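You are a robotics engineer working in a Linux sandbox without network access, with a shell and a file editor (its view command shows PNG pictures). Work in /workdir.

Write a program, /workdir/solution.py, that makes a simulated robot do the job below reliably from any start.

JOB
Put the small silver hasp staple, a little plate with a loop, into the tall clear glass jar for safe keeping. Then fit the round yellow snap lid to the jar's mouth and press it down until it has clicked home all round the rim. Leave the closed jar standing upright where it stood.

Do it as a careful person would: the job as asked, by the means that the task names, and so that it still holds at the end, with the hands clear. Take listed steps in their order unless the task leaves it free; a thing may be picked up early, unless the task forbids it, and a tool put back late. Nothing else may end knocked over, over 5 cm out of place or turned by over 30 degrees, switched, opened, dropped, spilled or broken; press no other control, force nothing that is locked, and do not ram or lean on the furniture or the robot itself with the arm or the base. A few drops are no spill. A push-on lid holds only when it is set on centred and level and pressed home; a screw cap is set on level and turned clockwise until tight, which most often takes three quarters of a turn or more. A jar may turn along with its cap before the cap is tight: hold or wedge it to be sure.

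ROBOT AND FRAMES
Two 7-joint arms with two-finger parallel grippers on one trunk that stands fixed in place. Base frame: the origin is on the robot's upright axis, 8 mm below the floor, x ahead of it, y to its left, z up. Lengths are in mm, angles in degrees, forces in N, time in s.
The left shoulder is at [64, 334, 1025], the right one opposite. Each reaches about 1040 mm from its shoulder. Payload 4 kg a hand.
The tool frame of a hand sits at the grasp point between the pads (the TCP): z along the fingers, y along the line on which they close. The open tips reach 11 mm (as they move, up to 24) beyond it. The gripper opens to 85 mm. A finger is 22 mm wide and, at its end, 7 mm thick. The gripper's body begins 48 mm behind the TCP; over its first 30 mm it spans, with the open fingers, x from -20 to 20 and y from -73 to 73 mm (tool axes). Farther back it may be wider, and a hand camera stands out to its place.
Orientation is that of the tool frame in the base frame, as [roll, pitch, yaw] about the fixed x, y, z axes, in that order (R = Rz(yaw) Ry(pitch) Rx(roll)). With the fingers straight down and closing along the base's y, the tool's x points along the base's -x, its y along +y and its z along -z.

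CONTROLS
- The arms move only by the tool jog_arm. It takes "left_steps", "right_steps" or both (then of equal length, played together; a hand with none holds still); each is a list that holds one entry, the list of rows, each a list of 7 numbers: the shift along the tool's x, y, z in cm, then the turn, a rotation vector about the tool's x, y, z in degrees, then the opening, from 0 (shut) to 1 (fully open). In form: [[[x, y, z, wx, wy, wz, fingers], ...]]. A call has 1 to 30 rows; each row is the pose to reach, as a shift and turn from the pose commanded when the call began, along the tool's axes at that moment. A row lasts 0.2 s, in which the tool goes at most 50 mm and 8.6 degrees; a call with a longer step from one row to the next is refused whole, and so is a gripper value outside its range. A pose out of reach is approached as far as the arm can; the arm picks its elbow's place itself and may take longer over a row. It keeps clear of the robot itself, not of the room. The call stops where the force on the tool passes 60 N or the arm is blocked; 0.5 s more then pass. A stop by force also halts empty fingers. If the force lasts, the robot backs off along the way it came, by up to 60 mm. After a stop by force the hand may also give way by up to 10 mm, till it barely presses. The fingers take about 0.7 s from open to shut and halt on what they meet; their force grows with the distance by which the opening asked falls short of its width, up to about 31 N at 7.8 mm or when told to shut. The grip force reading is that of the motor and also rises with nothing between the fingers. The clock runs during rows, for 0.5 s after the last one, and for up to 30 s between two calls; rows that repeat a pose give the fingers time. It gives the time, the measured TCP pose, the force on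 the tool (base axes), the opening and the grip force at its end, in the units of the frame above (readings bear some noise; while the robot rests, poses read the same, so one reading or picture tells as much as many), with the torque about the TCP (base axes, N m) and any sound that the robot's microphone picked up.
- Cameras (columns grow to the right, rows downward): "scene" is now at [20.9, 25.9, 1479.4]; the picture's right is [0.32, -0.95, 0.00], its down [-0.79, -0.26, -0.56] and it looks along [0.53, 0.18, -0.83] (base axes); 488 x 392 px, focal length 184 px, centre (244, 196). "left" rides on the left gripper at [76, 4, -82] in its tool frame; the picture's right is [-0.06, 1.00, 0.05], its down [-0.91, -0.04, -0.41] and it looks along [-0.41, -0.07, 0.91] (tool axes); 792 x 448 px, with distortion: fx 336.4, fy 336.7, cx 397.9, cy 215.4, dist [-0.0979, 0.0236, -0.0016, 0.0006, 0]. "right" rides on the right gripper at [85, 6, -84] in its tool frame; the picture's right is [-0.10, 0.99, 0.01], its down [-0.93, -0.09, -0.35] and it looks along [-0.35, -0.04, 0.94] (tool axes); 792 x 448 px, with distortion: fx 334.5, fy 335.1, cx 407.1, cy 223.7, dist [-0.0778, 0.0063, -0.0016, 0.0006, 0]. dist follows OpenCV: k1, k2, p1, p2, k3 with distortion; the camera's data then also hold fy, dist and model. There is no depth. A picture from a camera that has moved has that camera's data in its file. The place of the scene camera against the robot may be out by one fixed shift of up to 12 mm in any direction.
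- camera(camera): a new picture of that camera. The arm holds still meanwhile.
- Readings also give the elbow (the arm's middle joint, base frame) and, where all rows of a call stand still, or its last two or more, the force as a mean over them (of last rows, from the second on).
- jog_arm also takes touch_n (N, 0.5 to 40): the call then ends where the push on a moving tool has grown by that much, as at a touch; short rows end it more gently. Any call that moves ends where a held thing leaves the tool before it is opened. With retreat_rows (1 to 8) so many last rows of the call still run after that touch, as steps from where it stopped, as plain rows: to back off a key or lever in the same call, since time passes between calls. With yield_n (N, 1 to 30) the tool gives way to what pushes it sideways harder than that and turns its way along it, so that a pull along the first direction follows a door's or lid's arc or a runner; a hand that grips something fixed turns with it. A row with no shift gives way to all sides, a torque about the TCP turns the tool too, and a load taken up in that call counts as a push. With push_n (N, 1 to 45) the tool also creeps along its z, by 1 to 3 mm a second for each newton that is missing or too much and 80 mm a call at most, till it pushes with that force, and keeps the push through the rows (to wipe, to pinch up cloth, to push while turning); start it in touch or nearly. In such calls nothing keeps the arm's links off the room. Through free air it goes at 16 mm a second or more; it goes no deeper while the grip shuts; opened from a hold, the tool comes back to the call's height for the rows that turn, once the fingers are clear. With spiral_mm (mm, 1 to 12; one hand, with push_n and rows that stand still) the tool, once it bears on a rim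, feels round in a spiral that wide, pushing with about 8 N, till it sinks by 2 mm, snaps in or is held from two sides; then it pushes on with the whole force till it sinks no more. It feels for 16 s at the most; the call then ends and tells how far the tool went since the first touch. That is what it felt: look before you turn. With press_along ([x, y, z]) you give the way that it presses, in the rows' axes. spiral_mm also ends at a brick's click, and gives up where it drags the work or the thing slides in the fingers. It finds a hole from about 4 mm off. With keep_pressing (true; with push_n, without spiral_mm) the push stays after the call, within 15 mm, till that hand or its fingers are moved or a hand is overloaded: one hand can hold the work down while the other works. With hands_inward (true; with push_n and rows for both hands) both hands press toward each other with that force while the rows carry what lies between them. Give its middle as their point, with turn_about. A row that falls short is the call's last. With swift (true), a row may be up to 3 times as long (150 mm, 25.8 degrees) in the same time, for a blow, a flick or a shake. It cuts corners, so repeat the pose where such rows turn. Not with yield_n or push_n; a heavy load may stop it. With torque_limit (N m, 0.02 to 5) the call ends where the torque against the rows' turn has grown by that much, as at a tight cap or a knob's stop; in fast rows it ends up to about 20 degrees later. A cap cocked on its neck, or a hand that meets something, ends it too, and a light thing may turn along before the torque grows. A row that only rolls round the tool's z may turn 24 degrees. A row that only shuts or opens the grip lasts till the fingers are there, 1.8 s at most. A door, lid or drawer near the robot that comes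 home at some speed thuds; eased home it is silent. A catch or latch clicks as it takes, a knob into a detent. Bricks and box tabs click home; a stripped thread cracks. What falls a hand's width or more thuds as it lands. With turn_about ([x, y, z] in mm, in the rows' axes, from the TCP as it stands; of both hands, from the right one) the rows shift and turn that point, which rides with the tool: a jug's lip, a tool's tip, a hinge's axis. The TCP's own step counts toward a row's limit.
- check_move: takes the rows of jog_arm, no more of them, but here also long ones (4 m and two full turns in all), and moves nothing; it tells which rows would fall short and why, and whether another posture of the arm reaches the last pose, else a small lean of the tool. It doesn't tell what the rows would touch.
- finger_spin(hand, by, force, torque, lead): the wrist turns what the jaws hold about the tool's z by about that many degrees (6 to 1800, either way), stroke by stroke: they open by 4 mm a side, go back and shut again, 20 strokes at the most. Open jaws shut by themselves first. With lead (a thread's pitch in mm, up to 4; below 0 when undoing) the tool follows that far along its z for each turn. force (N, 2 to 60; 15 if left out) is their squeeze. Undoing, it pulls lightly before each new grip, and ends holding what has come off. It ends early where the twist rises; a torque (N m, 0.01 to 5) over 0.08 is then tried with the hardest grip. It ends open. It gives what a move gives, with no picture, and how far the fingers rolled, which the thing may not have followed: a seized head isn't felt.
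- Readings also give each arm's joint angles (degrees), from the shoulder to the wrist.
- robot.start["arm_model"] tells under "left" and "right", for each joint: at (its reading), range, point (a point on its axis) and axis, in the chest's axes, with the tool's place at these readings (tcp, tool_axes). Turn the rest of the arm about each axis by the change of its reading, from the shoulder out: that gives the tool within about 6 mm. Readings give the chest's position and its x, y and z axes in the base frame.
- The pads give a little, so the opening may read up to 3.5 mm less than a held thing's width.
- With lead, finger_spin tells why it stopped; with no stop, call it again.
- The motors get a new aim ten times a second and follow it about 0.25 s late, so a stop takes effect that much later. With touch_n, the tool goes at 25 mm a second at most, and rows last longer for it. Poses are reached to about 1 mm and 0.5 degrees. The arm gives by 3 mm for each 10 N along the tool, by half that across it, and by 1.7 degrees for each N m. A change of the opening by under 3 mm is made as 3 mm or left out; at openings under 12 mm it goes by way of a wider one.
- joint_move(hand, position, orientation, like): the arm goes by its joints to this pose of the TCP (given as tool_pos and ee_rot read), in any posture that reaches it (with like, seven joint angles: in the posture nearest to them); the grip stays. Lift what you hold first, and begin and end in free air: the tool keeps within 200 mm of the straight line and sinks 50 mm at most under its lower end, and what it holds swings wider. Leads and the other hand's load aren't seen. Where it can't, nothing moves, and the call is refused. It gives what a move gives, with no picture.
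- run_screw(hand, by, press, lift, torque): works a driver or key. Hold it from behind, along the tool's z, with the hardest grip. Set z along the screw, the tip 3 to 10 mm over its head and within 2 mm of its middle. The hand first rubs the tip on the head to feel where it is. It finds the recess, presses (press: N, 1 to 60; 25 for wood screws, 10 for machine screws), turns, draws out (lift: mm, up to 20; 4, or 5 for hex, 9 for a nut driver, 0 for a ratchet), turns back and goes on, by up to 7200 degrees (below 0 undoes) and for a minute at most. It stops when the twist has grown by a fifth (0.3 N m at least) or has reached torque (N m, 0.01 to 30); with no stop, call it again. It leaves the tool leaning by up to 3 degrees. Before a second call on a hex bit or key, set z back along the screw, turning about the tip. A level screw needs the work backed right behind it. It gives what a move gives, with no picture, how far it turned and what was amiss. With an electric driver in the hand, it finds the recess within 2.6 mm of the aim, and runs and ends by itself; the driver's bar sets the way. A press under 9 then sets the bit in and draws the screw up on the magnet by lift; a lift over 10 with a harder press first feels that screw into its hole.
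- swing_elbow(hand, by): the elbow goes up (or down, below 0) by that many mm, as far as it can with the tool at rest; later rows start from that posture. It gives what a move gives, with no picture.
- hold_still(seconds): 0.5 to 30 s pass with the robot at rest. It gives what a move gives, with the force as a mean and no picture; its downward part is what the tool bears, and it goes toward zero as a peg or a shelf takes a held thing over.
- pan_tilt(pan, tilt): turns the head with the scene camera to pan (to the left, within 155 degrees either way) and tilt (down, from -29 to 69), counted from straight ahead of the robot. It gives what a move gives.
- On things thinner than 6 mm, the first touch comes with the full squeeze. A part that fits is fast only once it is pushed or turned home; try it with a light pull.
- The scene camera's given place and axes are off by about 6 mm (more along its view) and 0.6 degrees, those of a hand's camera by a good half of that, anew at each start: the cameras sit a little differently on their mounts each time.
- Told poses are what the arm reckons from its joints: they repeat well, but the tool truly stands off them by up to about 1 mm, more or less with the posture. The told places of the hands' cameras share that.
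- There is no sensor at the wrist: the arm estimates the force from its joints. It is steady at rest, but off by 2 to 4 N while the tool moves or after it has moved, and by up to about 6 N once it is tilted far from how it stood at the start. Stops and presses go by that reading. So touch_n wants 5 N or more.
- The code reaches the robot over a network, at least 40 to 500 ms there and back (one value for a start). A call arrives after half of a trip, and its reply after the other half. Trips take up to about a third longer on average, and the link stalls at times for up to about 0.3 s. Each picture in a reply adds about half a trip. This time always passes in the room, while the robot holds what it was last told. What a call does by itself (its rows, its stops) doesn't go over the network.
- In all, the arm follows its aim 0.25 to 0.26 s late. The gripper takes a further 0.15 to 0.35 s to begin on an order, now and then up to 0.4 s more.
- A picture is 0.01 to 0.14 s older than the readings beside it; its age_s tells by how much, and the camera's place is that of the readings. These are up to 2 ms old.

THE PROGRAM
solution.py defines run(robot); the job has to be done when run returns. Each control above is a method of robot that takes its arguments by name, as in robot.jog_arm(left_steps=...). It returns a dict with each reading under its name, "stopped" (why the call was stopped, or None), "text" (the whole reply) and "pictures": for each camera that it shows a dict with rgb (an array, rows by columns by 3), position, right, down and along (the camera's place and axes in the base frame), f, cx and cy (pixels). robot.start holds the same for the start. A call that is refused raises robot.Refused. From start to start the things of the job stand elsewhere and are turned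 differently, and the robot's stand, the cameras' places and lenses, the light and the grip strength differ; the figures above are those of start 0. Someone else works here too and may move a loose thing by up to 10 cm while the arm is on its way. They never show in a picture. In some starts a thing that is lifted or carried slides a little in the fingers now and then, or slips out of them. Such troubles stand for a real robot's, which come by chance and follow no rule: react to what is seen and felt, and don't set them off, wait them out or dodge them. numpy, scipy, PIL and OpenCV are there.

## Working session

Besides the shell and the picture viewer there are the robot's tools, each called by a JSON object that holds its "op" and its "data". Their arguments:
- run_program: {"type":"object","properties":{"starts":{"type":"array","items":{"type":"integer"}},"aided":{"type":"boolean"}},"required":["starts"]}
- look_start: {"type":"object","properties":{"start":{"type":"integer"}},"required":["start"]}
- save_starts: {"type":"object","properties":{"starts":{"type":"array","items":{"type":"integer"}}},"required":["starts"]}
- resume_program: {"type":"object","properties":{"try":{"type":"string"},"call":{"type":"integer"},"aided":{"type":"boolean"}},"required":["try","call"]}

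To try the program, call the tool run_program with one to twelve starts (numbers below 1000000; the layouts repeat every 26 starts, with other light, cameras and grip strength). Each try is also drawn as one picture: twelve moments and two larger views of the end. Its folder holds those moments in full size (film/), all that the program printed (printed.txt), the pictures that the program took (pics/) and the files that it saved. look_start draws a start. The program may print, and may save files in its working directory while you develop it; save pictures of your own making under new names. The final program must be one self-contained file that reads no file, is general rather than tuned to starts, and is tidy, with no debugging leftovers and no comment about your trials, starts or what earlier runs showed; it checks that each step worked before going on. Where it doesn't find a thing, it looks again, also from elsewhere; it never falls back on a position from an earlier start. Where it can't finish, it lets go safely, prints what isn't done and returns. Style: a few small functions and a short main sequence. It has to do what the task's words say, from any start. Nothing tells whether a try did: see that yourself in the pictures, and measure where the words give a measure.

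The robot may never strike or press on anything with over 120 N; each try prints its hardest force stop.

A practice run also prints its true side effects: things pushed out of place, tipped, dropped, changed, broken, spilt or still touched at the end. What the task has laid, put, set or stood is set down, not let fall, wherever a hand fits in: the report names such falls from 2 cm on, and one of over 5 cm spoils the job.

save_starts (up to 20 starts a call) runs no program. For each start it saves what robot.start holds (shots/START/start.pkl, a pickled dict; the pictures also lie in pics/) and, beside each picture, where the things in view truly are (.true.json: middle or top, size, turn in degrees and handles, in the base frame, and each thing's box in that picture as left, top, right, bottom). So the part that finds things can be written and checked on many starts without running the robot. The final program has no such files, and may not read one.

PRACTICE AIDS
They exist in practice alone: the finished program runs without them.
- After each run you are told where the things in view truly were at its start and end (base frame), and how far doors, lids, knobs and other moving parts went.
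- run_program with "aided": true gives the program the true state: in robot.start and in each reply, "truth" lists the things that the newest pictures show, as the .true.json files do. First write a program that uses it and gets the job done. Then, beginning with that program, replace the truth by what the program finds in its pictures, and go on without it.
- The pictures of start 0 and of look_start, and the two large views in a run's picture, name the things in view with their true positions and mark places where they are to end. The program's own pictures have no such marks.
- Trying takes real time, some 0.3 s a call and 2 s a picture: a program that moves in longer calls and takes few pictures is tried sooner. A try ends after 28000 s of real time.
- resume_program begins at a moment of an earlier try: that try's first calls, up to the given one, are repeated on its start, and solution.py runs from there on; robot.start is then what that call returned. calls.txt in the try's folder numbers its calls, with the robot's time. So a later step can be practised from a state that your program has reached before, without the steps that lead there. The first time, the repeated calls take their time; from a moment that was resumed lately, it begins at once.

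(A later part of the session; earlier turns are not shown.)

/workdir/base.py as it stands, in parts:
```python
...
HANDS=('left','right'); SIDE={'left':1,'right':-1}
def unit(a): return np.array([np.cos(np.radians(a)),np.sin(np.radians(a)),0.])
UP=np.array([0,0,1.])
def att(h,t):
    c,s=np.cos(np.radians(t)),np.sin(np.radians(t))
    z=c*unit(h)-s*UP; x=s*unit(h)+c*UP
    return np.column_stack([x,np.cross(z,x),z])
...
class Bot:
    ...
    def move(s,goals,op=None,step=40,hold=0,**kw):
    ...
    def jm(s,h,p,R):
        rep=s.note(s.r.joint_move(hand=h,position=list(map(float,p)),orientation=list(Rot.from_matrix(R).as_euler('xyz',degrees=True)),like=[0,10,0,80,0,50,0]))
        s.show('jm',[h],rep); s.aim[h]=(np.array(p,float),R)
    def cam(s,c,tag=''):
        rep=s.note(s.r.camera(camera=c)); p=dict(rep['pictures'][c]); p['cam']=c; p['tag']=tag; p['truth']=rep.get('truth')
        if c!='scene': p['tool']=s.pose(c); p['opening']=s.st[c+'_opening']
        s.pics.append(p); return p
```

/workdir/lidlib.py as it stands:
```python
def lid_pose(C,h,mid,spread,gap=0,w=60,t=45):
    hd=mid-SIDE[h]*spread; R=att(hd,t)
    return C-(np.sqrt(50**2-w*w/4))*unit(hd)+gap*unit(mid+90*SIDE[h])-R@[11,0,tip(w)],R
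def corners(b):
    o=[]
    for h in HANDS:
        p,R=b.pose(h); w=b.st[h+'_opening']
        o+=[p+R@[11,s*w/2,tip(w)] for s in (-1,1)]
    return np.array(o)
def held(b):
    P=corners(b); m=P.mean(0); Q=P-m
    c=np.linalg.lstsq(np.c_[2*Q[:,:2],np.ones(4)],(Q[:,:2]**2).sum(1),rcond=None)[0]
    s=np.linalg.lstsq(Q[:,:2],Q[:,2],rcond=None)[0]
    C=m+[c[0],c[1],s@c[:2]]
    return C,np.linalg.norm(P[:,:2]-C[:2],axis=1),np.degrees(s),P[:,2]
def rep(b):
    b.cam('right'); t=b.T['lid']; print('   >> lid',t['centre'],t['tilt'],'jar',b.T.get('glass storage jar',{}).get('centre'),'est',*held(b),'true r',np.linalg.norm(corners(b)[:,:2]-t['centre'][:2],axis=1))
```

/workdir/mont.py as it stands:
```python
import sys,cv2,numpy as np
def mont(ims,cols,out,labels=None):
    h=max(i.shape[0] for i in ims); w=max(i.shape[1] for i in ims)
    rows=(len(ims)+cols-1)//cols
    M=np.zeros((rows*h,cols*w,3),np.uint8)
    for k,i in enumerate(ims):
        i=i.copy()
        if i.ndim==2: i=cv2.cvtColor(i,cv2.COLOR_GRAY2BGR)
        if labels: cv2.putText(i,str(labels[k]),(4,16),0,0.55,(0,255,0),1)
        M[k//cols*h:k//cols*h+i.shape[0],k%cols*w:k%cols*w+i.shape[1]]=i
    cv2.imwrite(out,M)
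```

{"op": "resume_program", "data": {"try": "007_start1", "call": 45, "aided": true}}

```text
start 1: the program ran to its end; ended at 153 s after 81 calls; force stops 0; side effects: jar/cap is still touched; picture: runs/010_start1/film.png
truly, at the start (base frame, mm): hasp staple middle [777.0, 283.0, 785.0], turned 75.0 degrees; glass storage jar middle [737.0, -33.0, 856.0], turned -55.0 degrees
truly, at the end (base frame, mm): glass storage jar middle [739.0, -32.0, 856.0], turned -56.0 degrees; lid middle [741.0, -36.0, 956.0], turned -110.0 degrees; punched disc middle [858.0, 168.0, 775.0], turned -25.0 degrees; punched disc middle [874.0, 151.0, 775.0], turned -30.0 degrees; punched disc middle [861.0, 175.0, 775.0], turned -24.0 degrees; punched disc middle [841.0, 213.0, 775.0], turned -68.0 degrees; old punched disc middle [863.0, 213.0, 775.0], turned -87.0 degrees; old punched disc middle [909.0, 171.0, 775.0], turned 9.0 degrees; punched disc middle [965.0, 130.0, 775.0], turned -36.0 degrees; punched disc middle [966.0, 142.0, 775.0], turned -46.0 degrees; old punched disc middle [938.0, 193.0, 775.0], turned 22.0 degrees; old punched disc middle [946.0, 194.0, 775.0], turned -81.0 degrees; old punched disc middle [932.0, 211.0, 775.0], turned -80.0 degrees; old punched disc middle [958.0, 179.0, 775.0], turned -27.0 degrees; old punched disc middle [925.0, 223.0, 775.0], turned -32.0 degrees; old punched disc middle [936.0, 221.0, 775.0], turned -95.0 degrees
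 1 [740.0, -32.0, 857.0] 1
      [  1.    2.2 171. ] [ 0.7 -0.7] [1.5, 1.7, 2.6] [0.3, -4.9, -2.4] None [741.0, -31.0, 943.0] 1 [740.0, -32.0, 857.0] 1
     [741.0, -30.0, 960.0] 1 [741.2 -30.5 962.8]
[-2.5, 0, 0] before [ -2.5   0.4 186.8] [0.6 0.4] [0.4, 3.4, 1.1] [5.3, -4.4, -4.3]
      [ -2.9   0.2 176.3] [0.5 0.1] [1.2, 4.1, 0.5] [4.0, -5.5, -3.6] None [737.0, -33.0, 948.0] 1 [740.0, -33.0, 856.0] 0
      [ -2.2  -0.2 171.5] [0.7 0.1] [-0.6, 3.4, 2.7] [3.0, -3.9, -2.3] None [738.0, -33.0, 943.0] 0 [739.0, -33.0, 856.0] 0
     [738.0, -33.0, 958.0] 5 [737.3 -33.2 962.7]
[2.5, 0, 0] before [  2.5  -0.2 187.1] [0.5 0.5] [-1.1, 2.9, 0.2] [4.0, -5.1, -3.8]
      [  2.1   0.3 177.7] [0.5 0.5] [0.2, 3.3, 1.2] [3.5, -5.3, -2.6] None [742.0, -32.0, 948.0] 5 [739.0, -33.0, 857.0] 0
      [  2.3   0.2 172.6] [0.6 0.3] [0.8, 3.9, 2.3] [2.2, -5.3, -2.3] None [742.0, -33.0, 947.0] 7 [739.0, -33.0, 857.0] 0
     [742.0, -33.0, 963.0] 7 [741.3 -33.3 962.4]
[0, -4, 0] before [  0.2  -4.3 186.7] [ 0.6 -0.4] [0.7, 4.8, -0.3] [4.0, -4.5, -3.8]
      [ -0.4  -4.  176.9] [ 0.6 -0.7] [0.6, 4.1, 0.1] [2.2, -6.0, -2.2] None [739.0, -37.0, 952.0] 4 [739.0, -33.0, 856.0] 0
      [ -0.8  -4.1 171. ] [ 0.6 -0.6] [1.4, 1.6, 0.6] [0.4, -1.1, -5.2] None [739.0, -38.0, 948.0] 8 [739.0, -33.0, 857.0] 0
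     [739.0, -39.0, 949.0] 19 [738.4 -36.6 963.7]
[4, 0, 0] before [  4.1   0.  187. ] [0.5 0.2] [0.8, -0.2, -0.3] [2.1, -3.3, -4.0]
      [  4.1   0.3 176.8] [0.5 0.1] [1.7, 0.1, -0.3] [1.3, -3.0, -2.3] None [742.0, -36.0, 949.0] 16 [740.0, -32.0, 857.0] 1
      [  4.2   0.3 171. ] [ 0.5 -0.6] [0.9, -0.2, 0.5] [1.3, -2.3, -2.9] None [741.0, -38.0, 948.0] 15 [739.0, -33.0, 857.0] 1
     [742.0, -38.0, 955.0] 22 [743.1 -32.6 963.4]
[-4, 0, 0] before [ -4.4   0.1 187.7] [ 0.5 -0.4] [1.5, 0.0, 0.6] [1.4, -2.2, -4.0]
      [ -4.2  -0.2 177.3] [ 0.5 -0. ] [2.2, 0.9, 1.3] [1.3, -2.4, -3.0] None [739.0, -37.0, 948.0] 15 [739.0, -33.0, 856.0] 0
      [ -4.2  -0.3 171.5] [0.5 0.3] [0.9, -0.5, 1.7] [1.8, -2.5, -1.6] None [739.0, -37.0, 947.0] 13 [739.0, -32.0, 857.0] 0
     [739.0, -37.0, 950.0] 24 [734.5 -32.5 964.1]
[4, 4, 0] before [  3.9   4.3 187.3] [0.5 0.1] [2.0, -2.4, -0.5] [-0.1, -3.9, -2.7]
      [  4.4   4.7 176.8] [0.5 0.4] [1.6, 0.2, 1.3] [-0.1, -2.4, -3.0] None [741.0, -34.0, 950.0] 17 [740.0, -31.0, 857.0] 1
      [  4.2   4.3 171.2] [ 0.5 -0.6] [1.3, 0.7, 1.9] [0.1, -2.7, -3.2] None [740.0, -34.0, 948.0] 14 [739.0, -31.0, 857.0] 1
     [741.0, -36.0, 956.0] 23 [743.2 -28.4 962.9]
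```

```bash
cd /workdir; head -16 runs/010_start1/printed.txt
```

```text
[1.5, 0, 0] before [  1.6   0.  187.1] [ 0.3 -0.1] [1.6, 12.9, 0.3] [2.3, -13.3, -3.4]
      [  1.4  -0.2 177.7] [0.4 0. ] [1.3, 10.4, 0.9] [1.9, -13.0, -3.7] None [739.0, -33.0, 947.0] 2 [737.0, -33.0, 856.0] 0
      [  2.2  -0.3 173.2] [ 0.6 -0.6] [2.2, 3.4, -0.1] [2.2, -4.1, -3.1] stopped in row 4 (left hand): the held thing left the tool; the commanded pose is now the measured one [740.0, -33.0, 943.0] 0 [740.0, -33.0, 856.0] 0
     [740.0, -33.0, 943.0] 0 [738.7 -33.2 965.7]
[-1.5, 0, 0] before [ -1.5   0.2 187. ] [ 0.5 -0.2] [1.4, -0.1, 0.7] [2.4, -0.9, -1.9]
      [ -1.1   0.3 176.8] [0.5 0.1] [1.6, 0.1, 3.3] [1.3, -1.0, -3.7] None [740.0, -33.0, 943.0] 0 [740.0, -33.0, 856.0] 0
      [ -1.3   0.3 171.3] [ 0.5 -0.1] [0.7, -0.2, 1.8] [-0.2, -2.2, -3.5] None [740.0, -33.0, 943.0] 0 [740.0, -33.0, 856.0] 0
     [740.0, -33.0, 943.0] 0 [738.5 -32.4 963.6]
[0, 2.5, 0] before [  0.2   2.4 186.5] [0.5 0.1] [1.9, -0.5, -0.3] [2.0, -1.9, -3.7]
      [  1.3   2.2 176.4] [ 0.6 -0.1] [1.4, 2.0, 0.6] [1.4, -2.9, -2.3] None [741.0, -31.0, 943.0] 1 [740.0, -32.0, 857.0] 1
      [  1.    2.2 171. ] [ 0.7 -0.7] [1.5, 1.7, 2.6] [0.3, -4.9, -2.4] None [741.0, -31.0, 943.0] 1 [740.0, -32.0, 857.0] 1
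     [741.0, -30.0, 960.0] 1 [741.2 -30.5 962.8]
[-2.5, 0, 0] before [ -2.5   0.4 186.8] [0.6 0.4] [0.4, 3.4, 1.1] [5.3, -4.4, -4.3]
      [ -2.9   0.2 176.3] [0.5 0.1] [1.2, 4.1, 0.5] [4.0, -5.5, -3.6] None [737.0, -33.0, 948.0] 1 [740.0, -33.0, 856.0] 0
      [ -2.2  -0.2 171.5] [0.7 0.1] [-0.6, 3.4, 2.7] [3.0, -3.9, -2.3] None [738.0, -33.0, 943.0] 0 [739.0, -33.0, 856.0] 0
     [738.0, -33.0, 958.0] 5 [737.3 -33.2 962.7]
```

```bash
cd /workdir; cat > e6.py <<'E'
SURVEY=[dict(left=([520,330,1090],-5,45),right=([520,-300,1090],5,45)),
        dict(left=([590,90,1080],25,55),right=([670,-400,1060],70,38)),
        dict(left=([670,430,1060],-70,38),right=([590,-50,1080],-25,55))]
def run(robot):
    b=Bot(robot); b.verbose=False
    for k,S in enumerate(SURVEY):
        G={h:(p,att(a,t)) for h,(p,a,t) in S.items()}
        if k==0:
            for h in HANDS: b.jm(h,*G[h])
        else:
            r=b.move(G)
            if r['stopped']: print(r['stopped'])
        for h in HANDS: b.cam(h,'survey')
    print({n:b.T[n]['centre'] for n in ('lid','hasp staple','glass storage jar') if n in b.T})
    pickle.dump(b.pics,open('views.pkl','wb'))
    robot.pan_tilt(pan=150,tilt=0)
    b.move({h:([400,400*SIDE[h],1200],att(110*SIDE[h],30)) for h in HANDS})
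E
cat base.py e6.py > solution.py
```

```text
(no output)
```

{"op": "run_program", "data": {"starts": [0,1,2], "aided": true}}

```text
start 0: the program ran to its end; ended at 34 s after 12 calls; force stops 0; side effects: none; picture: runs/011_start0/film.png
truly, at the start (base frame, mm): hasp staple middle [734.0, 145.0, 798.0], turned 78.0 degrees; glass storage jar middle [607.0, 160.0, 870.0], turned 164.0 degrees
truly, at the end (base frame, mm): hasp staple middle [734.0, 145.0, 798.0], turned 78.0 degrees; glass storage jar middle [607.0, 160.0, 870.0], turned 164.0 degrees
truly, parts that move: hinge leaf turns from 0 (shut) to -180 (open) degrees: 0 at the start, 0 to 0 on the way, 0 at the end; hinge leaf turns from 0 (shut) to -180 (open) degrees: 0 at the start, 0 to 0 on the way, 0 at the end; hinge leaf turns from 0 (shut) to -180 (open) degrees: -86.8 at the start, -86.8 to -86.8 on the way, -86.8 at the end; hinge leaf turns from 0 (shut) to -180 (open) degrees: -58.8 at the start, -58.8 to -58.8 on the way, -58.8 at the end; hinge leaf turns from 0 (shut) to -180 (open) degrees: 0 at the start, 0 to 0 on the way, 0 at the end
{'lid': [713.0, -156.0, 800.0], 'hasp staple': [734.0, 145.0, 798.0], 'glass storage jar': [607.0, 160.0, 870.0]}

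start 1: the program ran to its end; ended at 37 s after 12 calls; force stops 0; side effects: none; picture: runs/011_start1/film.png
truly, at the start (base frame, mm): hasp staple middle [777.0, 283.0, 785.0], turned 75.0 degrees; glass storage jar middle [737.0, -33.0, 856.0], turned -55.0 degrees
truly, at the end (base frame, mm): hasp staple middle [777.0, 283.0, 785.0], turned 75.0 degrees; glass storage jar middle [737.0, -33.0, 856.0], turned -55.0 degrees
truly, parts that move: hinge leaf turns from 0 (shut) to -180 (open) degrees: -86.8 at the start, -86.8 to -86.8 on the way, -86.8 at the end; hinge leaf turns from 0 (shut) to -180 (open) degrees: 0 at the start, 0 to 0 on the way, 0 at the end; hinge leaf turns from 0 (shut) to -180 (open) degrees: -14.5 at the start, -14.5 to -14.5 on the way, -14.5 at the end; hinge leaf turns from 0 (shut) to -180 (open) degrees: 0 at the start, 0 to 0 on the way, 0 at the end; hinge leaf turns from 0 (shut) to -180 (open) degrees: 0 at the start, 0 to 0 on the way, 0 at the end
{'lid': [719.0, -252.0, 787.0], 'hasp staple': [777.0, 283.0, 785.0], 'glass storage jar': [737.0, -33.0, 856.0]}

start 2: the program ran to its end; ended at 34 s after 12 calls; force stops 0; side effects: none; picture: runs/011_start2/film.png
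truly, at the start (base frame, mm): hasp staple middle [720.0, 370.0, 791.0], turned -52.0 degrees; glass storage jar middle [796.0, 110.0, 863.0], turned -179.0 degrees
truly, at the end (base frame, mm): hasp staple middle [720.0, 370.0, 791.0], turned -52.0 degrees; glass storage jar middle [796.0, 110.0, 863.0], turned -179.0 degrees
truly, parts that move: hinge leaf turns from 0 (shut) to -180 (open) degrees: 0 at the start, 0 to 0 on the way, 0 at the end; hinge leaf turns from 0 (shut) to -180 (open) degrees: 0 at the start, 0 to 0 on the way, 0 at the end; hinge leaf turns from 0 (shut) to -180 (open) degrees: -58.8 at the start, -58.8 to -58.8 on the way, -58.8 at the end; hinge leaf turns from 0 (shut) to -180 (open) degrees: 0 at the start, 0 to 0 on the way, 0 at the end; hinge leaf turns from 0 (shut) to -180 (open) degrees: -14.1 at the start, -14.1 to -14.1 on the way, -14.1 at the end; hinge leaf turns from 0 (shut) to -180 (open) degrees: -86.8 at the start, -86.8 to -86.8 on the way, -86.8 at the end; hinge leaf turns from 0 (shut) to -180 (open) degrees: 0 at the start, 0 to 0 on the way, 0 at the end; hinge leaf turns from 0 (shut) to -180 (open) degrees: 0 at the start, 0 to 0 on the way, 0 at the end
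{'lid': [745.0, -120.0, 793.0], 'hasp staple': [720.0, 370.0, 791.0], 'glass storage jar': [796.0, 110.0, 863.0]}
```

```bash
cd /workdir; python3 -c "
from mont import *
import glob
fs=sorted(glob.glob('runs/011_start0/pics/*.png'))[3:]+sorted(glob.glob('runs/011_start2/pics/*.png'))[3:]
mont([cv2.resize(cv2.imread(f),None,fx=.66,fy=.66,interpolation=cv2.INTER_AREA) for f in fs],3,'tmp/a.png')
"; cat runs/011_start0/calls.txt | tr '\n' ';'; df -h /workdir | tail -1
```

```text
1 6.8 s joint_move;2 13.8 s joint_move;3 14.0 s camera;4 14.2 s camera;5 18.8 s jog_arm;6 18.9 s camera;7 19.1 s camera;8 24.4 s jog_arm;9 24.6 s camera;10 24.8 s camera;11 27.5 s pan_tilt;12 33.6 s jog_arm;/dev/vda        252G  1.6G   80G   2% /
```

View /workdir/tmp/a.png

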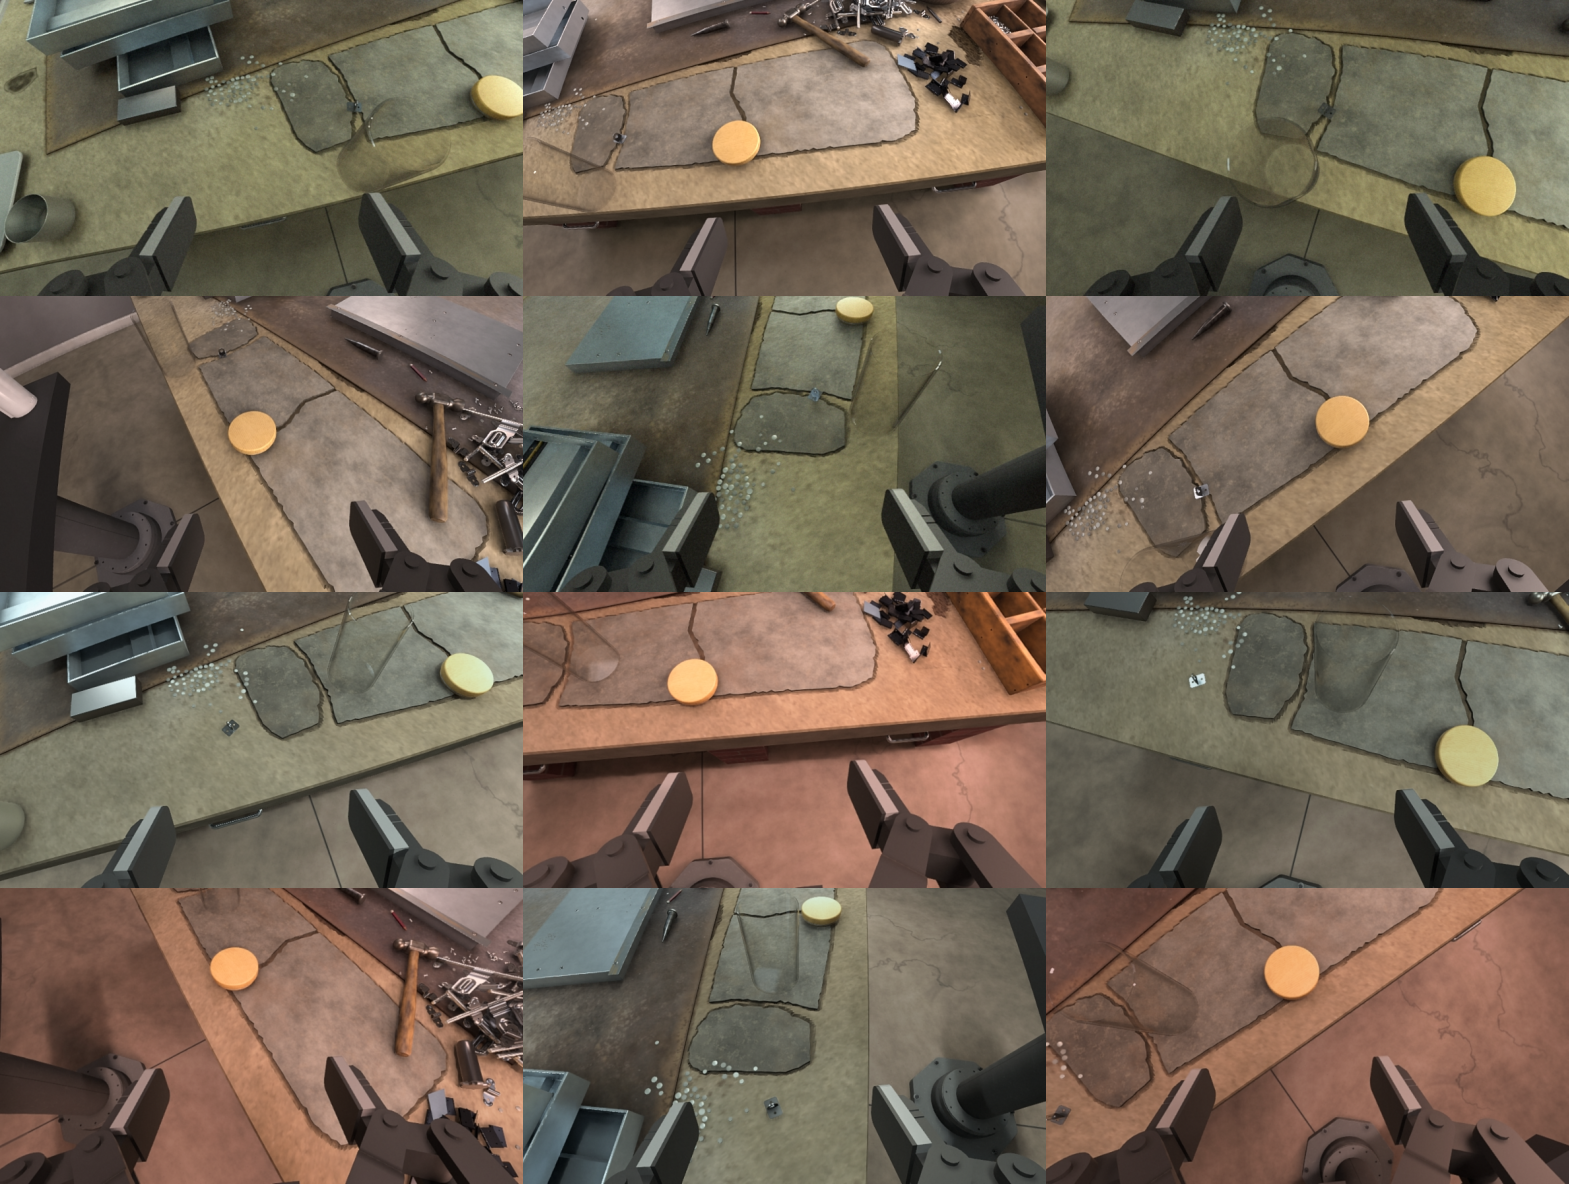

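```bash
cd /workdir; cat > e6.py <<'E'
SURVEY=[dict(left=([520,310,1090],-5,38),right=([520,-230,1090],10,38)),
        dict(left=([610,110,1070],20,48),right=([680,-370,1050],70,32)),
        dict(left=([680,450,1050],-70,32),right=([610,-20,1070],-20,48))]
def run(robot):
    b=Bot(robot); b.verbose=False
    def go(G,tag):
        r=b.move(G)
        if r['stopped']: print(tag,r['stopped'])
        for h in G: b.cam(h,tag)
    for k,S in enumerate(SURVEY):
        G={h:(p,att(a,t)) for h,(p,a,t) in S.items()}
        if k==0:
            for h in HANDS: b.jm(h,*G[h])
        go(G,'survey')
    z0=b.T['lid']['foot_top_z'][0]
    L,S,J=[np.r_[b.T[n]['centre'][:2],z0] for n in ('lid','hasp staple','glass storage jar')]
    print(L)
    mid=np.degrees(np.arctan2(J[1],J[0]))*.3
    go({h:(J+UP*210-150*unit(mid-SIDE[h]*55),att(mid-SIDE[h]*55,25)) for h in HANDS},'jar')
    go({h:lid_pose(J+UP*230,h,mid,62,5) for h in HANDS},'jartop')
    a=np.degrees(np.arctan2(S[1]-334,S[0]-64)); c=np.degrees(np.arctan2(L[1]+334,L[0]-64))
    go(dict(left=(S+UP*220-90*unit(a),att(a,48)),right=(L+UP*220-110*unit(c+30),att(c+30,45))),'near')
    pickle.dump(b.pics,open('views.pkl','wb'))
    robot.pan_tilt(pan=150,tilt=0)
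    b.move({h:([400,400*SIDE[h],1200],att(110*SIDE[h],30)) for h in HANDS})
E
cat base.py lidlib.py e6.py > solution.py
```

```text
(no output)
```

{"op": "run_program", "data": {"starts": [0,1,2,3,4,5,6,7,8,9,10,11], "aided": true}}

```text
start 0: the program ran to its end; ended at 46 s after 22 calls; force stops 0; side effects: none; picture: runs/012_start0/film.png
truly, at the start (base frame, mm): hasp staple middle [734.0, 145.0, 798.0], turned 78.0 degrees; glass storage jar middle [607.0, 160.0, 870.0], turned 164.0 degrees
truly, at the end (base frame, mm): hasp staple middle [734.0, 145.0, 798.0], turned 78.0 degrees; glass storage jar middle [607.0, 160.0, 870.0], turned 164.0 degrees
truly, parts that move: hinge leaf turns from 0 (shut) to -180 (open) degrees: 0 at the start, 0 to 0 on the way, 0 at the end; hinge leaf turns from 0 (shut) to -180 (open) degrees: 0 at the start, 0 to 0 on the way, 0 at the end; hinge leaf turns from 0 (shut) to -180 (open) degrees: -14.5 at the start, -14.5 to -14.5 on the way, -14.5 at the end; hinge leaf turns from 0 (shut) to -180 (open) degrees: -86.8 at the start, -86.8 to -86.8 on the way, -86.8 at the end; hinge leaf turns from 0 (shut) to -180 (open) degrees: 0 at the start, 0 to 0 on the way, 0 at the end
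[ 713. -156.  788.]

start 1: the program ran to its end; ended at 46 s after 22 calls; force stops 0; side effects: none; picture: runs/012_start1/film.png
truly, at the start (base frame, mm): hasp staple middle [777.0, 283.0, 785.0], turned 75.0 degrees; glass storage jar middle [737.0, -33.0, 856.0], turned -55.0 degrees
truly, at the end (base frame, mm): hasp staple middle [777.0, 283.0, 785.0], turned 75.0 degrees; glass storage jar middle [737.0, -33.0, 856.0], turned -55.0 degrees
[ 719. -252.  774.]

start 2: the program ran to its end; ended at 41 s after 22 calls; force stops 0; side effects: none; picture: runs/012_start2/film.png
truly, at the start (base frame, mm): hasp staple middle [720.0, 370.0, 791.0], turned -52.0 degrees; glass storage jar middle [796.0, 110.0, 863.0], turned -179.0 degrees
truly, at the end (base frame, mm): hasp staple middle [720.0, 370.0, 791.0], turned -52.0 degrees; glass storage jar middle [796.0, 110.0, 863.0], turned -179.0 degrees
truly, parts that move: hinge leaf turns from 0 (shut) to -180 (open) degrees: 0 at the start, 0 to 0 on the way, 0 at the end; hinge leaf turns from 0 (shut) to -180 (open) degrees: 0 at the start, 0 to 0 on the way, 0 at the end; hinge leaf turns from 0 (shut) to -180 (open) degrees: -58.8 at the start, -58.8 to -58.8 on the way, -58.8 at the end; hinge leaf turns from 0 (shut) to -180 (open) degrees: -14.1 at the start, -14.1 to -14.1 on the way, -14.1 at the end; hinge leaf turns from 0 (shut) to -180 (open) degrees: -86.8 at the start, -86.8 to -86.8 on the way, -86.8 at the end; hinge leaf turns from 0 (shut) to -180 (open) degrees: 0 at the start, 0 to 0 on the way, 0 at the end; hinge leaf turns from 0 (shut) to -180 (open) degrees: 0 at the start, 0 to 0 on the way, 0 at the end; hinge leaf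 turns from 0 (shut) to -180 (open) degrees: 0 at the start, 0 to 0 on the way, 0 at the end
[ 745. -120.  781.]

start 3: the program ran to its end; ended at 47 s after 22 calls; force stops 0; side effects: none; picture: runs/012_start3/film.png
truly, at the start (base frame, mm): hasp staple middle [848.0, 78.0, 798.0], turned -124.0 degrees; glass storage jar middle [704.0, -85.0, 869.0], turned 176.0 degrees
truly, at the end (base frame, mm): hasp staple middle [848.0, 78.0, 798.0], turned -124.0 degrees; glass storage jar middle [704.0, -85.0, 869.0], turned 176.0 degrees
truly, parts that move: kitchen scale tare button slides from 0 (shut) to 2 (open) mm: -0 at the start, -0 to -0 on the way, -0 at the end
[ 683. -289.  787.]

start 4: the program ran to its end; ended at 47 s after 22 calls; force stops 0; side effects: none; picture: runs/012_start4/film.png
truly, at the start (base frame, mm): hasp staple middle [673.0, 41.0, 788.0], turned 179.0 degrees; glass storage jar middle [744.0, -39.0, 860.0], turned 0.0 degrees
truly, at the end (base frame, mm): hasp staple middle [673.0, 41.0, 788.0], turned 179.0 degrees; glass storage jar middle [744.0, -39.0, 860.0], turned 0.0 degrees
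truly, parts that move: front bolt guide slides from 29 (shut) to 85 (open) mm: 41.4 at the start, 41.4 to 41.4 on the way, 41.4 at the end
[ 658. -272.  778.]

start 5: the program ran to its end; ended at 49 s after 22 calls; force stops 0; side effects: none; picture: runs/012_start5/film.png
truly, at the start (base frame, mm): hasp staple middle [683.0, 384.0, 788.0], turned 149.0 degrees; glass storage jar middle [765.0, 258.0, 859.0], turned -23.0 degrees
truly, at the end (base frame, mm): hasp staple middle [683.0, 384.0, 788.0], turned 149.0 degrees; glass storage jar middle [765.0, 258.0, 859.0], turned -23.0 degrees
truly, parts that move: hinge leaf turns from 0 (shut) to -180 (open) degrees: 0 at the start, 0 to 0 on the way, 0 at the end; hinge leaf turns from 0 (shut) to -180 (open) degrees: 0 at the start, 0 to 0 on the way, 0 at the end; hinge leaf turns from 0 (shut) to -180 (open) degrees: -14.5 at the start, -14.5 to -14.5 on the way, -14.5 at the end; hinge leaf turns from 0 (shut) to -180 (open) degrees: -86.8 at the start, -86.8 to -86.8 on the way, -86.8 at the end; hinge leaf turns from 0 (shut) to -180 (open) degrees: 0 at the start, 0 to 0 on the way, 0 at the end; hinge leaf turns from 0 (shut) to -180 (open) degrees: -58.9 at the start, -58.9 to -58.9 on the way, -58.9 at the end; hinge leaf turns from 0 (shut) to -180 (open) degrees: 0 at the start, 0 to 0 on the way, 0 at the end
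[ 745. -170.  777.]

start 6: the program ran to its end; ended at 49 s after 22 calls; force stops 0; side effects: none; picture: runs/012_start6/film.png
truly, at the start (base frame, mm): hasp staple middle [715.0, 16.0, 797.0], turned 72.0 degrees; glass storage jar middle [680.0, 170.0, 868.0], turned 99.0 degrees
truly, at the end (base frame, mm): hasp staple middle [715.0, 16.0, 797.0], turned 72.0 degrees; glass storage jar middle [680.0, 170.0, 868.0], turned 99.0 degrees
truly, parts that move: hinge leaf turns from 0 (shut) to -180 (open) degrees: 0 at the start, 0 to 0 on the way, 0 at the end; hinge leaf turns from 0 (shut) to -180 (open) degrees: 0 at the start, 0 to 0 on the way, 0 at the end; hinge leaf turns from 0 (shut) to -180 (open) degrees: -86.7 at the start, -86.7 to -86.7 on the way, -86.7 at the end; hinge leaf turns from 0 (shut) to -180 (open) degrees: -14.5 at the start, -14.5 to -14.5 on the way, -14.5 at the end; hinge leaf turns from 0 (shut) to -180 (open) degrees: 0 at the start, 0 to 0 on the way, 0 at the end; hinge leaf turns from 0 (shut) to -180 (open) degrees: -58.8 at the start, -58.8 to -58.8 on the way, -58.8 at the end; hinge leaf turns from 0 (shut) to -180 (open) degrees: 0 at the start, 0 to 0 on the way, 0 at the end
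[ 662. -127.  786.]

start 7: the program ran to its end; ended at 45 s after 22 calls; force stops 0; side effects: none; picture: runs/012_start7/film.png
truly, at the start (base frame, mm): hasp staple middle [813.0, 90.0, 781.0], turned -28.0 degrees; glass storage jar middle [715.0, 57.0, 852.0], turned -66.0 degrees
truly, at the end (base frame, mm): hasp staple middle [813.0, 90.0, 781.0], turned -28.0 degrees; glass storage jar middle [715.0, 57.0, 852.0], turned -66.0 degrees
truly, parts that move: hinge leaf turns from 0 (shut) to -180 (open) degrees: 0 at the start, 0 to 0 on the way, 0 at the end; hinge leaf turns from 0 (shut) to -180 (open) degrees: 0 at the start, 0 to 0 on the way, 0 at the end; hinge leaf turns from 0 (shut) to -180 (open) degrees: -14.5 at the start, -14.5 to -14.5 on the way, -14.5 at the end; hinge leaf turns from 0 (shut) to -180 (open) degrees: -58.9 at the start, -58.9 to -58.9 on the way, -58.9 at the end; hinge leaf turns from 0 (shut) to -180 (open) degrees: -86.8 at the start, -86.8 to -86.8 on the way, -86.8 at the end; hinge leaf turns from 0 (shut) to -180 (open) degrees: 0 at the start, 0 to 0 on the way, 0 at the end
[ 800. -155.  770.]

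start 8: the program ran to its end; ended at 50 s after 22 calls; force stops 0; side effects: none; picture: runs/012_start8/film.png
truly, at the start (base frame, mm): hasp staple middle [661.0, 178.0, 790.0], turned 2.0 degrees; glass storage jar middle [699.0, 2.0, 862.0], turned -57.0 degrees
truly, at the end (base frame, mm): hasp staple middle [661.0, 178.0, 790.0], turned 2.0 degrees; glass storage jar middle [699.0, 2.0, 862.0], turned -57.0 degrees
truly, parts that move: hinge leaf turns from 0 (shut) to -180 (open) degrees: 0 at the start, 0 to 0 on the way, 0 at the end; hinge leaf turns from 0 (shut) to -180 (open) degrees: -86.8 at the start, -86.8 to -86.8 on the way, -86.8 at the end; hinge leaf turns from 0 (shut) to -180 (open) degrees: -13.9 at the start, -13.9 to -13.9 on the way, -13.9 at the end; hinge leaf turns from 0 (shut) to -180 (open) degrees: 0 at the start, 0 to 0 on the way, 0 at the end; hinge leaf turns from 0 (shut) to -180 (open) degrees: 0 at the start, 0 to 0 on the way, 0 at the end; front bolt guide slides from 29 (shut) to 85 (open) mm: 41.4 at the start, 41.4 to 41.4 on the way, 41.4 at the end
[ 617. -139.  780.]

start 9: the program ran to its end; ended at 45 s after 22 calls; force stops 0; side effects: none; picture: runs/012_start9/film.png
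truly, at the start (base frame, mm): hasp staple middle [747.0, 303.0, 795.0], turned 11.0 degrees; glass storage jar middle [777.0, 157.0, 866.0], turned -143.0 degrees
truly, at the end (base frame, mm): hasp staple middle [747.0, 303.0, 795.0], turned 11.0 degrees; glass storage jar middle [777.0, 157.0, 866.0], turned -143.0 degrees
truly, parts that move: hinge leaf turns from 0 (shut) to -180 (open) degrees: 0 at the start, 0 to 0 on the way, 0 at the end; hinge leaf turns from 0 (shut) to -180 (open) degrees: 0 at the start, 0 to 0 on the way, 0 at the end; hinge leaf turns from 0 (shut) to -180 (open) degrees: -14.5 at the start, -14.5 to -14.5 on the way, -14.5 at the end; hinge leaf turns from 0 (shut) to -180 (open) degrees: -86.8 at the start, -86.8 to -86.8 on the way, -86.8 at the end
[ 757. -160.  784.]

start 10: the program ran to its end; ended at 46 s after 22 calls; force stops 0; side effects: none; picture: runs/012_start10/film.png
truly, at the start (base frame, mm): hasp staple middle [720.0, 273.0, 789.0], turned 49.0 degrees; glass storage jar middle [725.0, 112.0, 860.0], turned -136.0 degrees
truly, at the end (base frame, mm): hasp staple middle [720.0, 273.0, 789.0], turned 49.0 degrees; glass storage jar middle [725.0, 112.0, 860.0], turned -136.0 degrees
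truly, parts that move: hinge leaf turns from 0 (shut) to -180 (open) degrees: -86.8 at the start, -86.8 to -86.8 on the way, -86.8 at the end; hinge leaf turns from 0 (shut) to -180 (open) degrees: 0 at the start, 0 to 0 on the way, 0 at the end; hinge leaf turns from 0 (shut) to -180 (open) degrees: -14.2 at the start, -14.2 to -14.2 on the way, -14.2 at the end; hinge leaf turns from 0 (shut) to -180 (open) degrees: 0 at the start, 0 to 0 on the way, 0 at the end; hinge leaf turns from 0 (shut) to -180 (open) degrees: 0 at the start, 0 to 0 on the way, 0 at the end; hinge leaf turns from 0 (shut) to -180 (open) degrees: 0 at the start, 0 to 0 on the way, 0 at the end; hinge leaf turns from 0 (shut) to -180 (open) degrees: 0 at the start, 0 to 0 on the way, 0 at the end
[ 669. -140.  778.]

start 11: the program ran to its end; ended at 54 s after 22 calls; force stops 0; side effects: none; picture: runs/012_start11/film.png
truly, at the start (base frame, mm): hasp staple middle [712.0, 135.0, 786.0], turned -56.0 degrees; glass storage jar middle [591.0, -30.0, 857.0], turned -179.0 degrees
truly, at the end (base frame, mm): hasp staple middle [712.0, 135.0, 786.0], turned -56.0 degrees; glass storage jar middle [591.0, -30.0, 857.0], turned -179.0 degrees
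truly, parts that move: hinge leaf turns from 0 (shut) to -180 (open) degrees: -86.7 at the start, -86.7 to -86.7 on the way, -86.7 at the end; hinge leaf turns from 0 (shut) to -180 (open) degrees: 0 at the start, 0 to 0 on the way, 0 at the end; hinge leaf turns from 0 (shut) to -180 (open) degrees: 0 at the start, 0 to 0 on the way, 0 at the end; hinge leaf turns from 0 (shut) to -180 (open) degrees: -14.2 at the start, -14.2 to -14.2 on the way, -14.2 at the end; front bolt guide slides from 29 (shut) to 85 (open) mm: 41.4 at the start, 41.4 to 41.4 on the way, 41.4 at the end
[ 651. -199.  775.]
```

{"op": "run_program", "data": {"starts": [12,13,14,15,16,17,18,19,20,21,22,23], "aided": true}}

```text
start 12: the program ran to its end; ended at 48 s after 22 calls; force stops 0; side effects: none; picture: runs/013_start12/film.png
truly, at the start (base frame, mm): hasp staple middle [696.0, 297.0, 798.0], turned 58.0 degrees; glass storage jar middle [759.0, 12.0, 869.0], turned -14.0 degrees
truly, at the end (base frame, mm): hasp staple middle [696.0, 297.0, 798.0], turned 58.0 degrees; glass storage jar middle [759.0, 12.0, 869.0], turned -14.0 degrees
truly, parts that move: hinge leaf turns from 0 (shut) to -180 (open) degrees: 0 at the start, 0 to 0 on the way, 0 at the end; hinge leaf turns from 0 (shut) to -180 (open) degrees: 0 at the start, 0 to 0 on the way, 0 at the end; hinge leaf turns from 0 (shut) to -180 (open) degrees: -58.9 at the start, -58.9 to -58.9 on the way, -58.9 at the end; hinge leaf turns from 0 (shut) to -180 (open) degrees: -14.5 at the start, -14.5 to -14.5 on the way, -14.5 at the end; hinge leaf turns from 0 (shut) to -180 (open) degrees: -86.8 at the start, -86.8 to -86.8 on the way, -86.8 at the end; hinge leaf turns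 from 0 (shut) to -180 (open) degrees: 0 at the start, 0 to 0 on the way, 0 at the end; hinge leaf turns from 0 (shut) to -180 (open) degrees: 0 at the start, 0 to 0 on the way, 0 at the end; hinge leaf turns from 0 (shut) to -180 (open) degrees: 0 at the start, 0 to 0 on the way, 0 at the end
[ 743. -126.  787.]

start 13: the program ran to its end; ended at 46 s after 22 calls; force stops 0; side effects: none; picture: runs/013_start13/film.png
truly, at the start (base frame, mm): hasp staple middle [872.0, 35.0, 791.0], turned -174.0 degrees; glass storage jar middle [763.0, -179.0, 862.0], turned -79.0 degrees
truly, at the end (base frame, mm): hasp staple middle [872.0, 35.0, 791.0], turned -174.0 degrees; glass storage jar middle [763.0, -179.0, 862.0], turned -79.0 degrees
truly, parts that move: kitchen scale tare button slides from 0 (shut) to 2 (open) mm: -0 at the start, -0 to -0 on the way, -0 at the end; left drawer slides from 0 (shut) to 330 (open) mm: 0 at the start, 0 to 0 on the way, 0 at the end
[ 771. -333.  780.]

start 14: the program ran to its end; ended at 51 s after 22 calls; force stops 0; side effects: none; picture: runs/013_start14/film.png
truly, at the start (base frame, mm): hasp staple middle [746.0, 101.0, 794.0], turned 71.0 degrees; glass storage jar middle [748.0, -51.0, 865.0], turned -40.0 degrees; lid middle [632.0, -251.0, 796.0], turned -87.0 degrees
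truly, at the end (base frame, mm): hasp staple middle [746.0, 101.0, 794.0], turned 71.0 degrees; glass storage jar middle [748.0, -51.0, 865.0], turned -40.0 degrees
[ 632. -251.  783.]

start 15: the program ran to its end; ended at 47 s after 22 calls; force stops 0; side effects: none; picture: runs/013_start15/film.png
truly, at the start (base frame, mm): hasp staple middle [834.0, 14.0, 795.0], turned 70.0 degrees; glass storage jar middle [775.0, 97.0, 866.0], turned 85.0 degrees
truly, at the end (base frame, mm): hasp staple middle [834.0, 14.0, 795.0], turned 70.0 degrees; glass storage jar middle [775.0, 97.0, 866.0], turned 85.0 degrees
[ 708. -268.  784.]

start 16: the program ran to its end; ended at 41 s after 22 calls; force stops 0; side effects: none; picture: runs/013_start16/film.png
truly, at the start (base frame, mm): hasp staple middle [744.0, 329.0, 791.0], turned -129.0 degrees; glass storage jar middle [778.0, 100.0, 863.0], turned -119.0 degrees
truly, at the end (base frame, mm): hasp staple middle [744.0, 329.0, 791.0], turned -129.0 degrees; glass storage jar middle [778.0, 100.0, 863.0], turned -119.0 degrees
truly, parts that move: hinge leaf turns from 0 (shut) to -180 (open) degrees: 0 at the start, 0 to 0 on the way, 0 at the end; hinge leaf turns from 0 (shut) to -180 (open) degrees: 0 at the start, 0 to 0 on the way, 0 at the end; hinge leaf turns from 0 (shut) to -180 (open) degrees: 0 at the start, 0 to 0 on the way, 0 at the end; hinge leaf turns from 0 (shut) to -180 (open) degrees: -86.9 at the start, -86.9 to -86.9 on the way, -86.9 at the end; hinge leaf turns from 0 (shut) to -180 (open) degrees: -58.3 at the start, -58.3 to -58.3 on the way, -58.3 at the end; hinge leaf turns from 0 (shut) to -180 (open) degrees: 0 at the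 start, 0 to 0 on the way, 0 at the end; left drawer slides from 0 (shut) to 330 (open) mm: 0 at the start, 0 to 0 on the way, 0 at the end
[ 723. -147.  781.]

start 17: the program ran to its end; ended at 47 s after 22 calls; force stops 0; side effects: none; picture: runs/013_start17/film.png
truly, at the start (base frame, mm): hasp staple middle [825.0, 279.0, 782.0], turned -18.0 degrees; glass storage jar middle [697.0, 202.0, 853.0], turned 17.0 degrees
truly, at the end (base frame, mm): hasp staple middle [825.0, 279.0, 782.0], turned -18.0 degrees; glass storage jar middle [697.0, 202.0, 853.0], turned 17.0 degrees
truly, parts that move: hinge leaf turns from 0 (shut) to -180 (open) degrees: 0 at the start, 0 to 0 on the way, 0 at the end; hinge leaf turns from 0 (shut) to -180 (open) degrees: -86.4 at the start, -86.4 to -86.4 on the way, -86.4 at the end; hinge leaf turns from 0 (shut) to -180 (open) degrees: 0 at the start, 0 to 0 on the way, 0 at the end; hinge leaf turns from 0 (shut) to -180 (open) degrees: 0 at the start, 0 to 0 on the way, 0 at the end; hinge leaf turns from 0 (shut) to -180 (open) degrees: 0 at the start, 0 to 0 on the way, 0 at the end; hinge leaf turns from 0 (shut) to -180 (open) degrees: 0 at the start, 0 to 0 on the way, 0 at the end
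[ 739. -210.  771.]

start 18: the program ran to its end; ended at 46 s after 22 calls; force stops 0; side effects: none; picture: runs/013_start18/film.png
truly, at the start (base frame, mm): hasp staple middle [751.0, 5.0, 796.0], turned -73.0 degrees; glass storage jar middle [752.0, -78.0, 868.0], turned -136.0 degrees
truly, at the end (base frame, mm): hasp staple middle [751.0, 5.0, 796.0], turned -73.0 degrees; glass storage jar middle [752.0, -78.0, 868.0], turned -136.0 degrees
truly, parts that move: hinge leaf turns from 0 (shut) to -180 (open) degrees: 0 at the start, 0 to 0 on the way, 0 at the end; hinge leaf turns from 0 (shut) to -180 (open) degrees: 0 at the start, 0 to 0 on the way, 0 at the end; hinge leaf turns from 0 (shut) to -180 (open) degrees: -86.7 at the start, -86.7 to -86.7 on the way, -86.7 at the end; hinge leaf turns from 0 (shut) to -180 (open) degrees: 0 at the start, 0 to 0 on the way, 0 at the end
[ 685. -292.  786.]

start 19: the program ran to its end; ended at 54 s after 22 calls; force stops 0; side effects: none; picture: runs/013_start19/film.png
truly, at the start (base frame, mm): hasp staple middle [601.0, 294.0, 798.0], turned 124.0 degrees; glass storage jar middle [798.0, 238.0, 869.0], turned -177.0 degrees
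truly, at the end (base frame, mm): hasp staple middle [601.0, 294.0, 798.0], turned 124.0 degrees; glass storage jar middle [798.0, 238.0, 869.0], turned -177.0 degrees
truly, parts that move: hinge leaf turns from 0 (shut) to -180 (open) degrees: 0 at the start, 0 to 0 on the way, 0 at the end; hinge leaf turns from 0 (shut) to -180 (open) degrees: -87.1 at the start, -87.1 to -87.1 on the way, -87.1 at the end; hinge leaf turns from 0 (shut) to -180 (open) degrees: 0 at the start, 0 to 0 on the way, 0 at the end; hinge leaf turns from 0 (shut) to -180 (open) degrees: 0 at the start, 0 to 0 on the way, 0 at the end; hinge leaf turns from 0 (shut) to -180 (open) degrees: 0 at the start, 0 to 0 on the way, 0 at the end; hinge leaf turns from 0 (shut) to -180 (open) degrees: 0 at the start, 0 to 0 on the way, 0 at the end; hinge leaf turns from 0 (shut) to -180 (open) degrees: 0 at the start, 0 to 0 on the way, 0 at the end; front bolt guide slides from 29 (shut) to 85 (open) mm: 41.4 at the start, 29 to 41.4 on the way, 29 at the end
[ 687. -133.  787.]

start 20: the program ran to its end; ended at 49 s after 22 calls; force stops 0; side effects: none; picture: runs/013_start20/film.png
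truly, at the start (base frame, mm): hasp staple middle [650.0, 44.0, 783.0], turned 41.0 degrees; glass storage jar middle [749.0, -152.0, 854.0], turned -99.0 degrees
truly, at the end (base frame, mm): hasp staple middle [650.0, 44.0, 783.0], turned 41.0 degrees; glass storage jar middle [749.0, -152.0, 854.0], turned -99.0 degrees
truly, parts that move: front bolt guide slides from 29 (shut) to 85 (open) mm: 41.4 at the start, 29 to 41.4 on the way, 29 at the end; hinge leaf turns from 0 (shut) to -180 (open) degrees: 0 at the start, 0 to 0 on the way, 0 at the end; hinge leaf turns from 0 (shut) to -180 (open) degrees: 0 at the start, 0 to 0 on the way, 0 at the end
[ 628. -311.  772.]

start 21: the program ran to its end; ended at 53 s after 22 calls; force stops 0; side effects: none; picture: runs/013_start21/film.png
truly, at the start (base frame, mm): hasp staple middle [688.0, 129.0, 790.0], turned 109.0 degrees; glass storage jar middle [769.0, -27.0, 861.0], turned 78.0 degrees
truly, at the end (base frame, mm): hasp staple middle [688.0, 129.0, 790.0], turned 109.0 degrees; glass storage jar middle [769.0, -27.0, 861.0], turned 78.0 degrees
truly, parts that move: hinge leaf turns from 0 (shut) to -180 (open) degrees: 0 at the start, 0 to 0 on the way, 0 at the end; hinge leaf turns from 0 (shut) to -180 (open) degrees: 0 at the start, 0 to 0 on the way, 0 at the end; hinge leaf turns from 0 (shut) to -180 (open) degrees: -86.9 at the start, -86.9 to -86.9 on the way, -86.9 at the end
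[ 678. -238.  779.]

start 22: the program ran to its end; ended at 49 s after 22 calls; force stops 0; side effects: none; picture: runs/013_start22/film.png
truly, at the start (base frame, mm): hasp staple middle [695.0, 269.0, 792.0], turned -79.0 degrees; glass storage jar middle [845.0, 18.0, 863.0], turned -140.0 degrees
truly, at the end (base frame, mm): hasp staple middle [695.0, 269.0, 792.0], turned -79.0 degrees; glass storage jar middle [845.0, 18.0, 863.0], turned -140.0 degrees
[ 711. -259.  781.]

start 23: the program ran to its end; ended at 48 s after 22 calls; force stops 0; side effects: none; picture: runs/013_start23/film.png
truly, at the start (base frame, mm): hasp staple middle [584.0, 113.0, 787.0], turned 57.0 degrees; glass storage jar middle [603.0, 30.0, 859.0], turned 80.0 degrees
truly, at the end (base frame, mm): hasp staple middle [584.0, 113.0, 787.0], turned 57.0 degrees; glass storage jar middle [603.0, 30.0, 859.0], turned 80.0 degrees
[ 667. -231.  777.]
```

{"op": "run_program", "data": {"starts": [24,25], "aided": true}}

```text
start 24: the program ran to its end; ended at 50 s after 22 calls; force stops 0; side effects: none; picture: runs/014_start24/film.png
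truly, at the start (base frame, mm): hasp staple middle [642.0, 42.0, 792.0], turned -89.0 degrees; glass storage jar middle [779.0, 13.0, 863.0], turned -10.0 degrees
truly, at the end (base frame, mm): hasp staple middle [642.0, 42.0, 792.0], turned -89.0 degrees; glass storage jar middle [779.0, 13.0, 863.0], turned -10.0 degrees
truly, parts that move: hinge leaf turns from 0 (shut) to -180 (open) degrees: 0 at the start, 0 to 0 on the way, 0 at the end; hinge leaf turns from 0 (shut) to -180 (open) degrees: 0 at the start, 0 to 0 on the way, 0 at the end; hinge leaf turns from 0 (shut) to -180 (open) degrees: -14.2 at the start, -14.2 to -14.2 on the way, -14.2 at the end; hinge leaf turns from 0 (shut) to -180 (open) degrees: -86.7 at the start, -86.7 to -86.7 on the way, -86.7 at the end; hinge leaf turns from 0 (shut) to -180 (open) degrees: 0 at the start, 0 to 0 on the way, 0 at the end
[ 696. -196.  781.]

start 25: the program ran to its end; ended at 47 s after 22 calls; force stops 0; side effects: none; picture: runs/014_start25/film.png
truly, at the start (base frame, mm): hasp staple middle [784.0, -13.0, 792.0], turned -166.0 degrees; glass storage jar middle [688.0, -102.0, 863.0], turned 80.0 degrees
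truly, at the end (base frame, mm): hasp staple middle [784.0, -13.0, 792.0], turned -166.0 degrees; glass storage jar middle [688.0, -102.0, 863.0], turned 80.0 degrees
truly, parts that move: hinge leaf turns from 0 (shut) to -180 (open) degrees: 0 at the start, 0 to 0 on the way, 0 at the end; front bolt guide slides from 29 (shut) to 85 (open) mm: 41.4 at the start, 41.4 to 41.4 on the way, 41.4 at the end; hinge leaf turns from 0 (shut) to -180 (open) degrees: -86.6 at the start, -86.6 to -86.6 on the way, -86.6 at the end; hinge leaf turns from 0 (shut) to -180 (open) degrees: 0 at the start, 0 to 0 on the way, 0 at the end
[ 696. -239.  781.]
```

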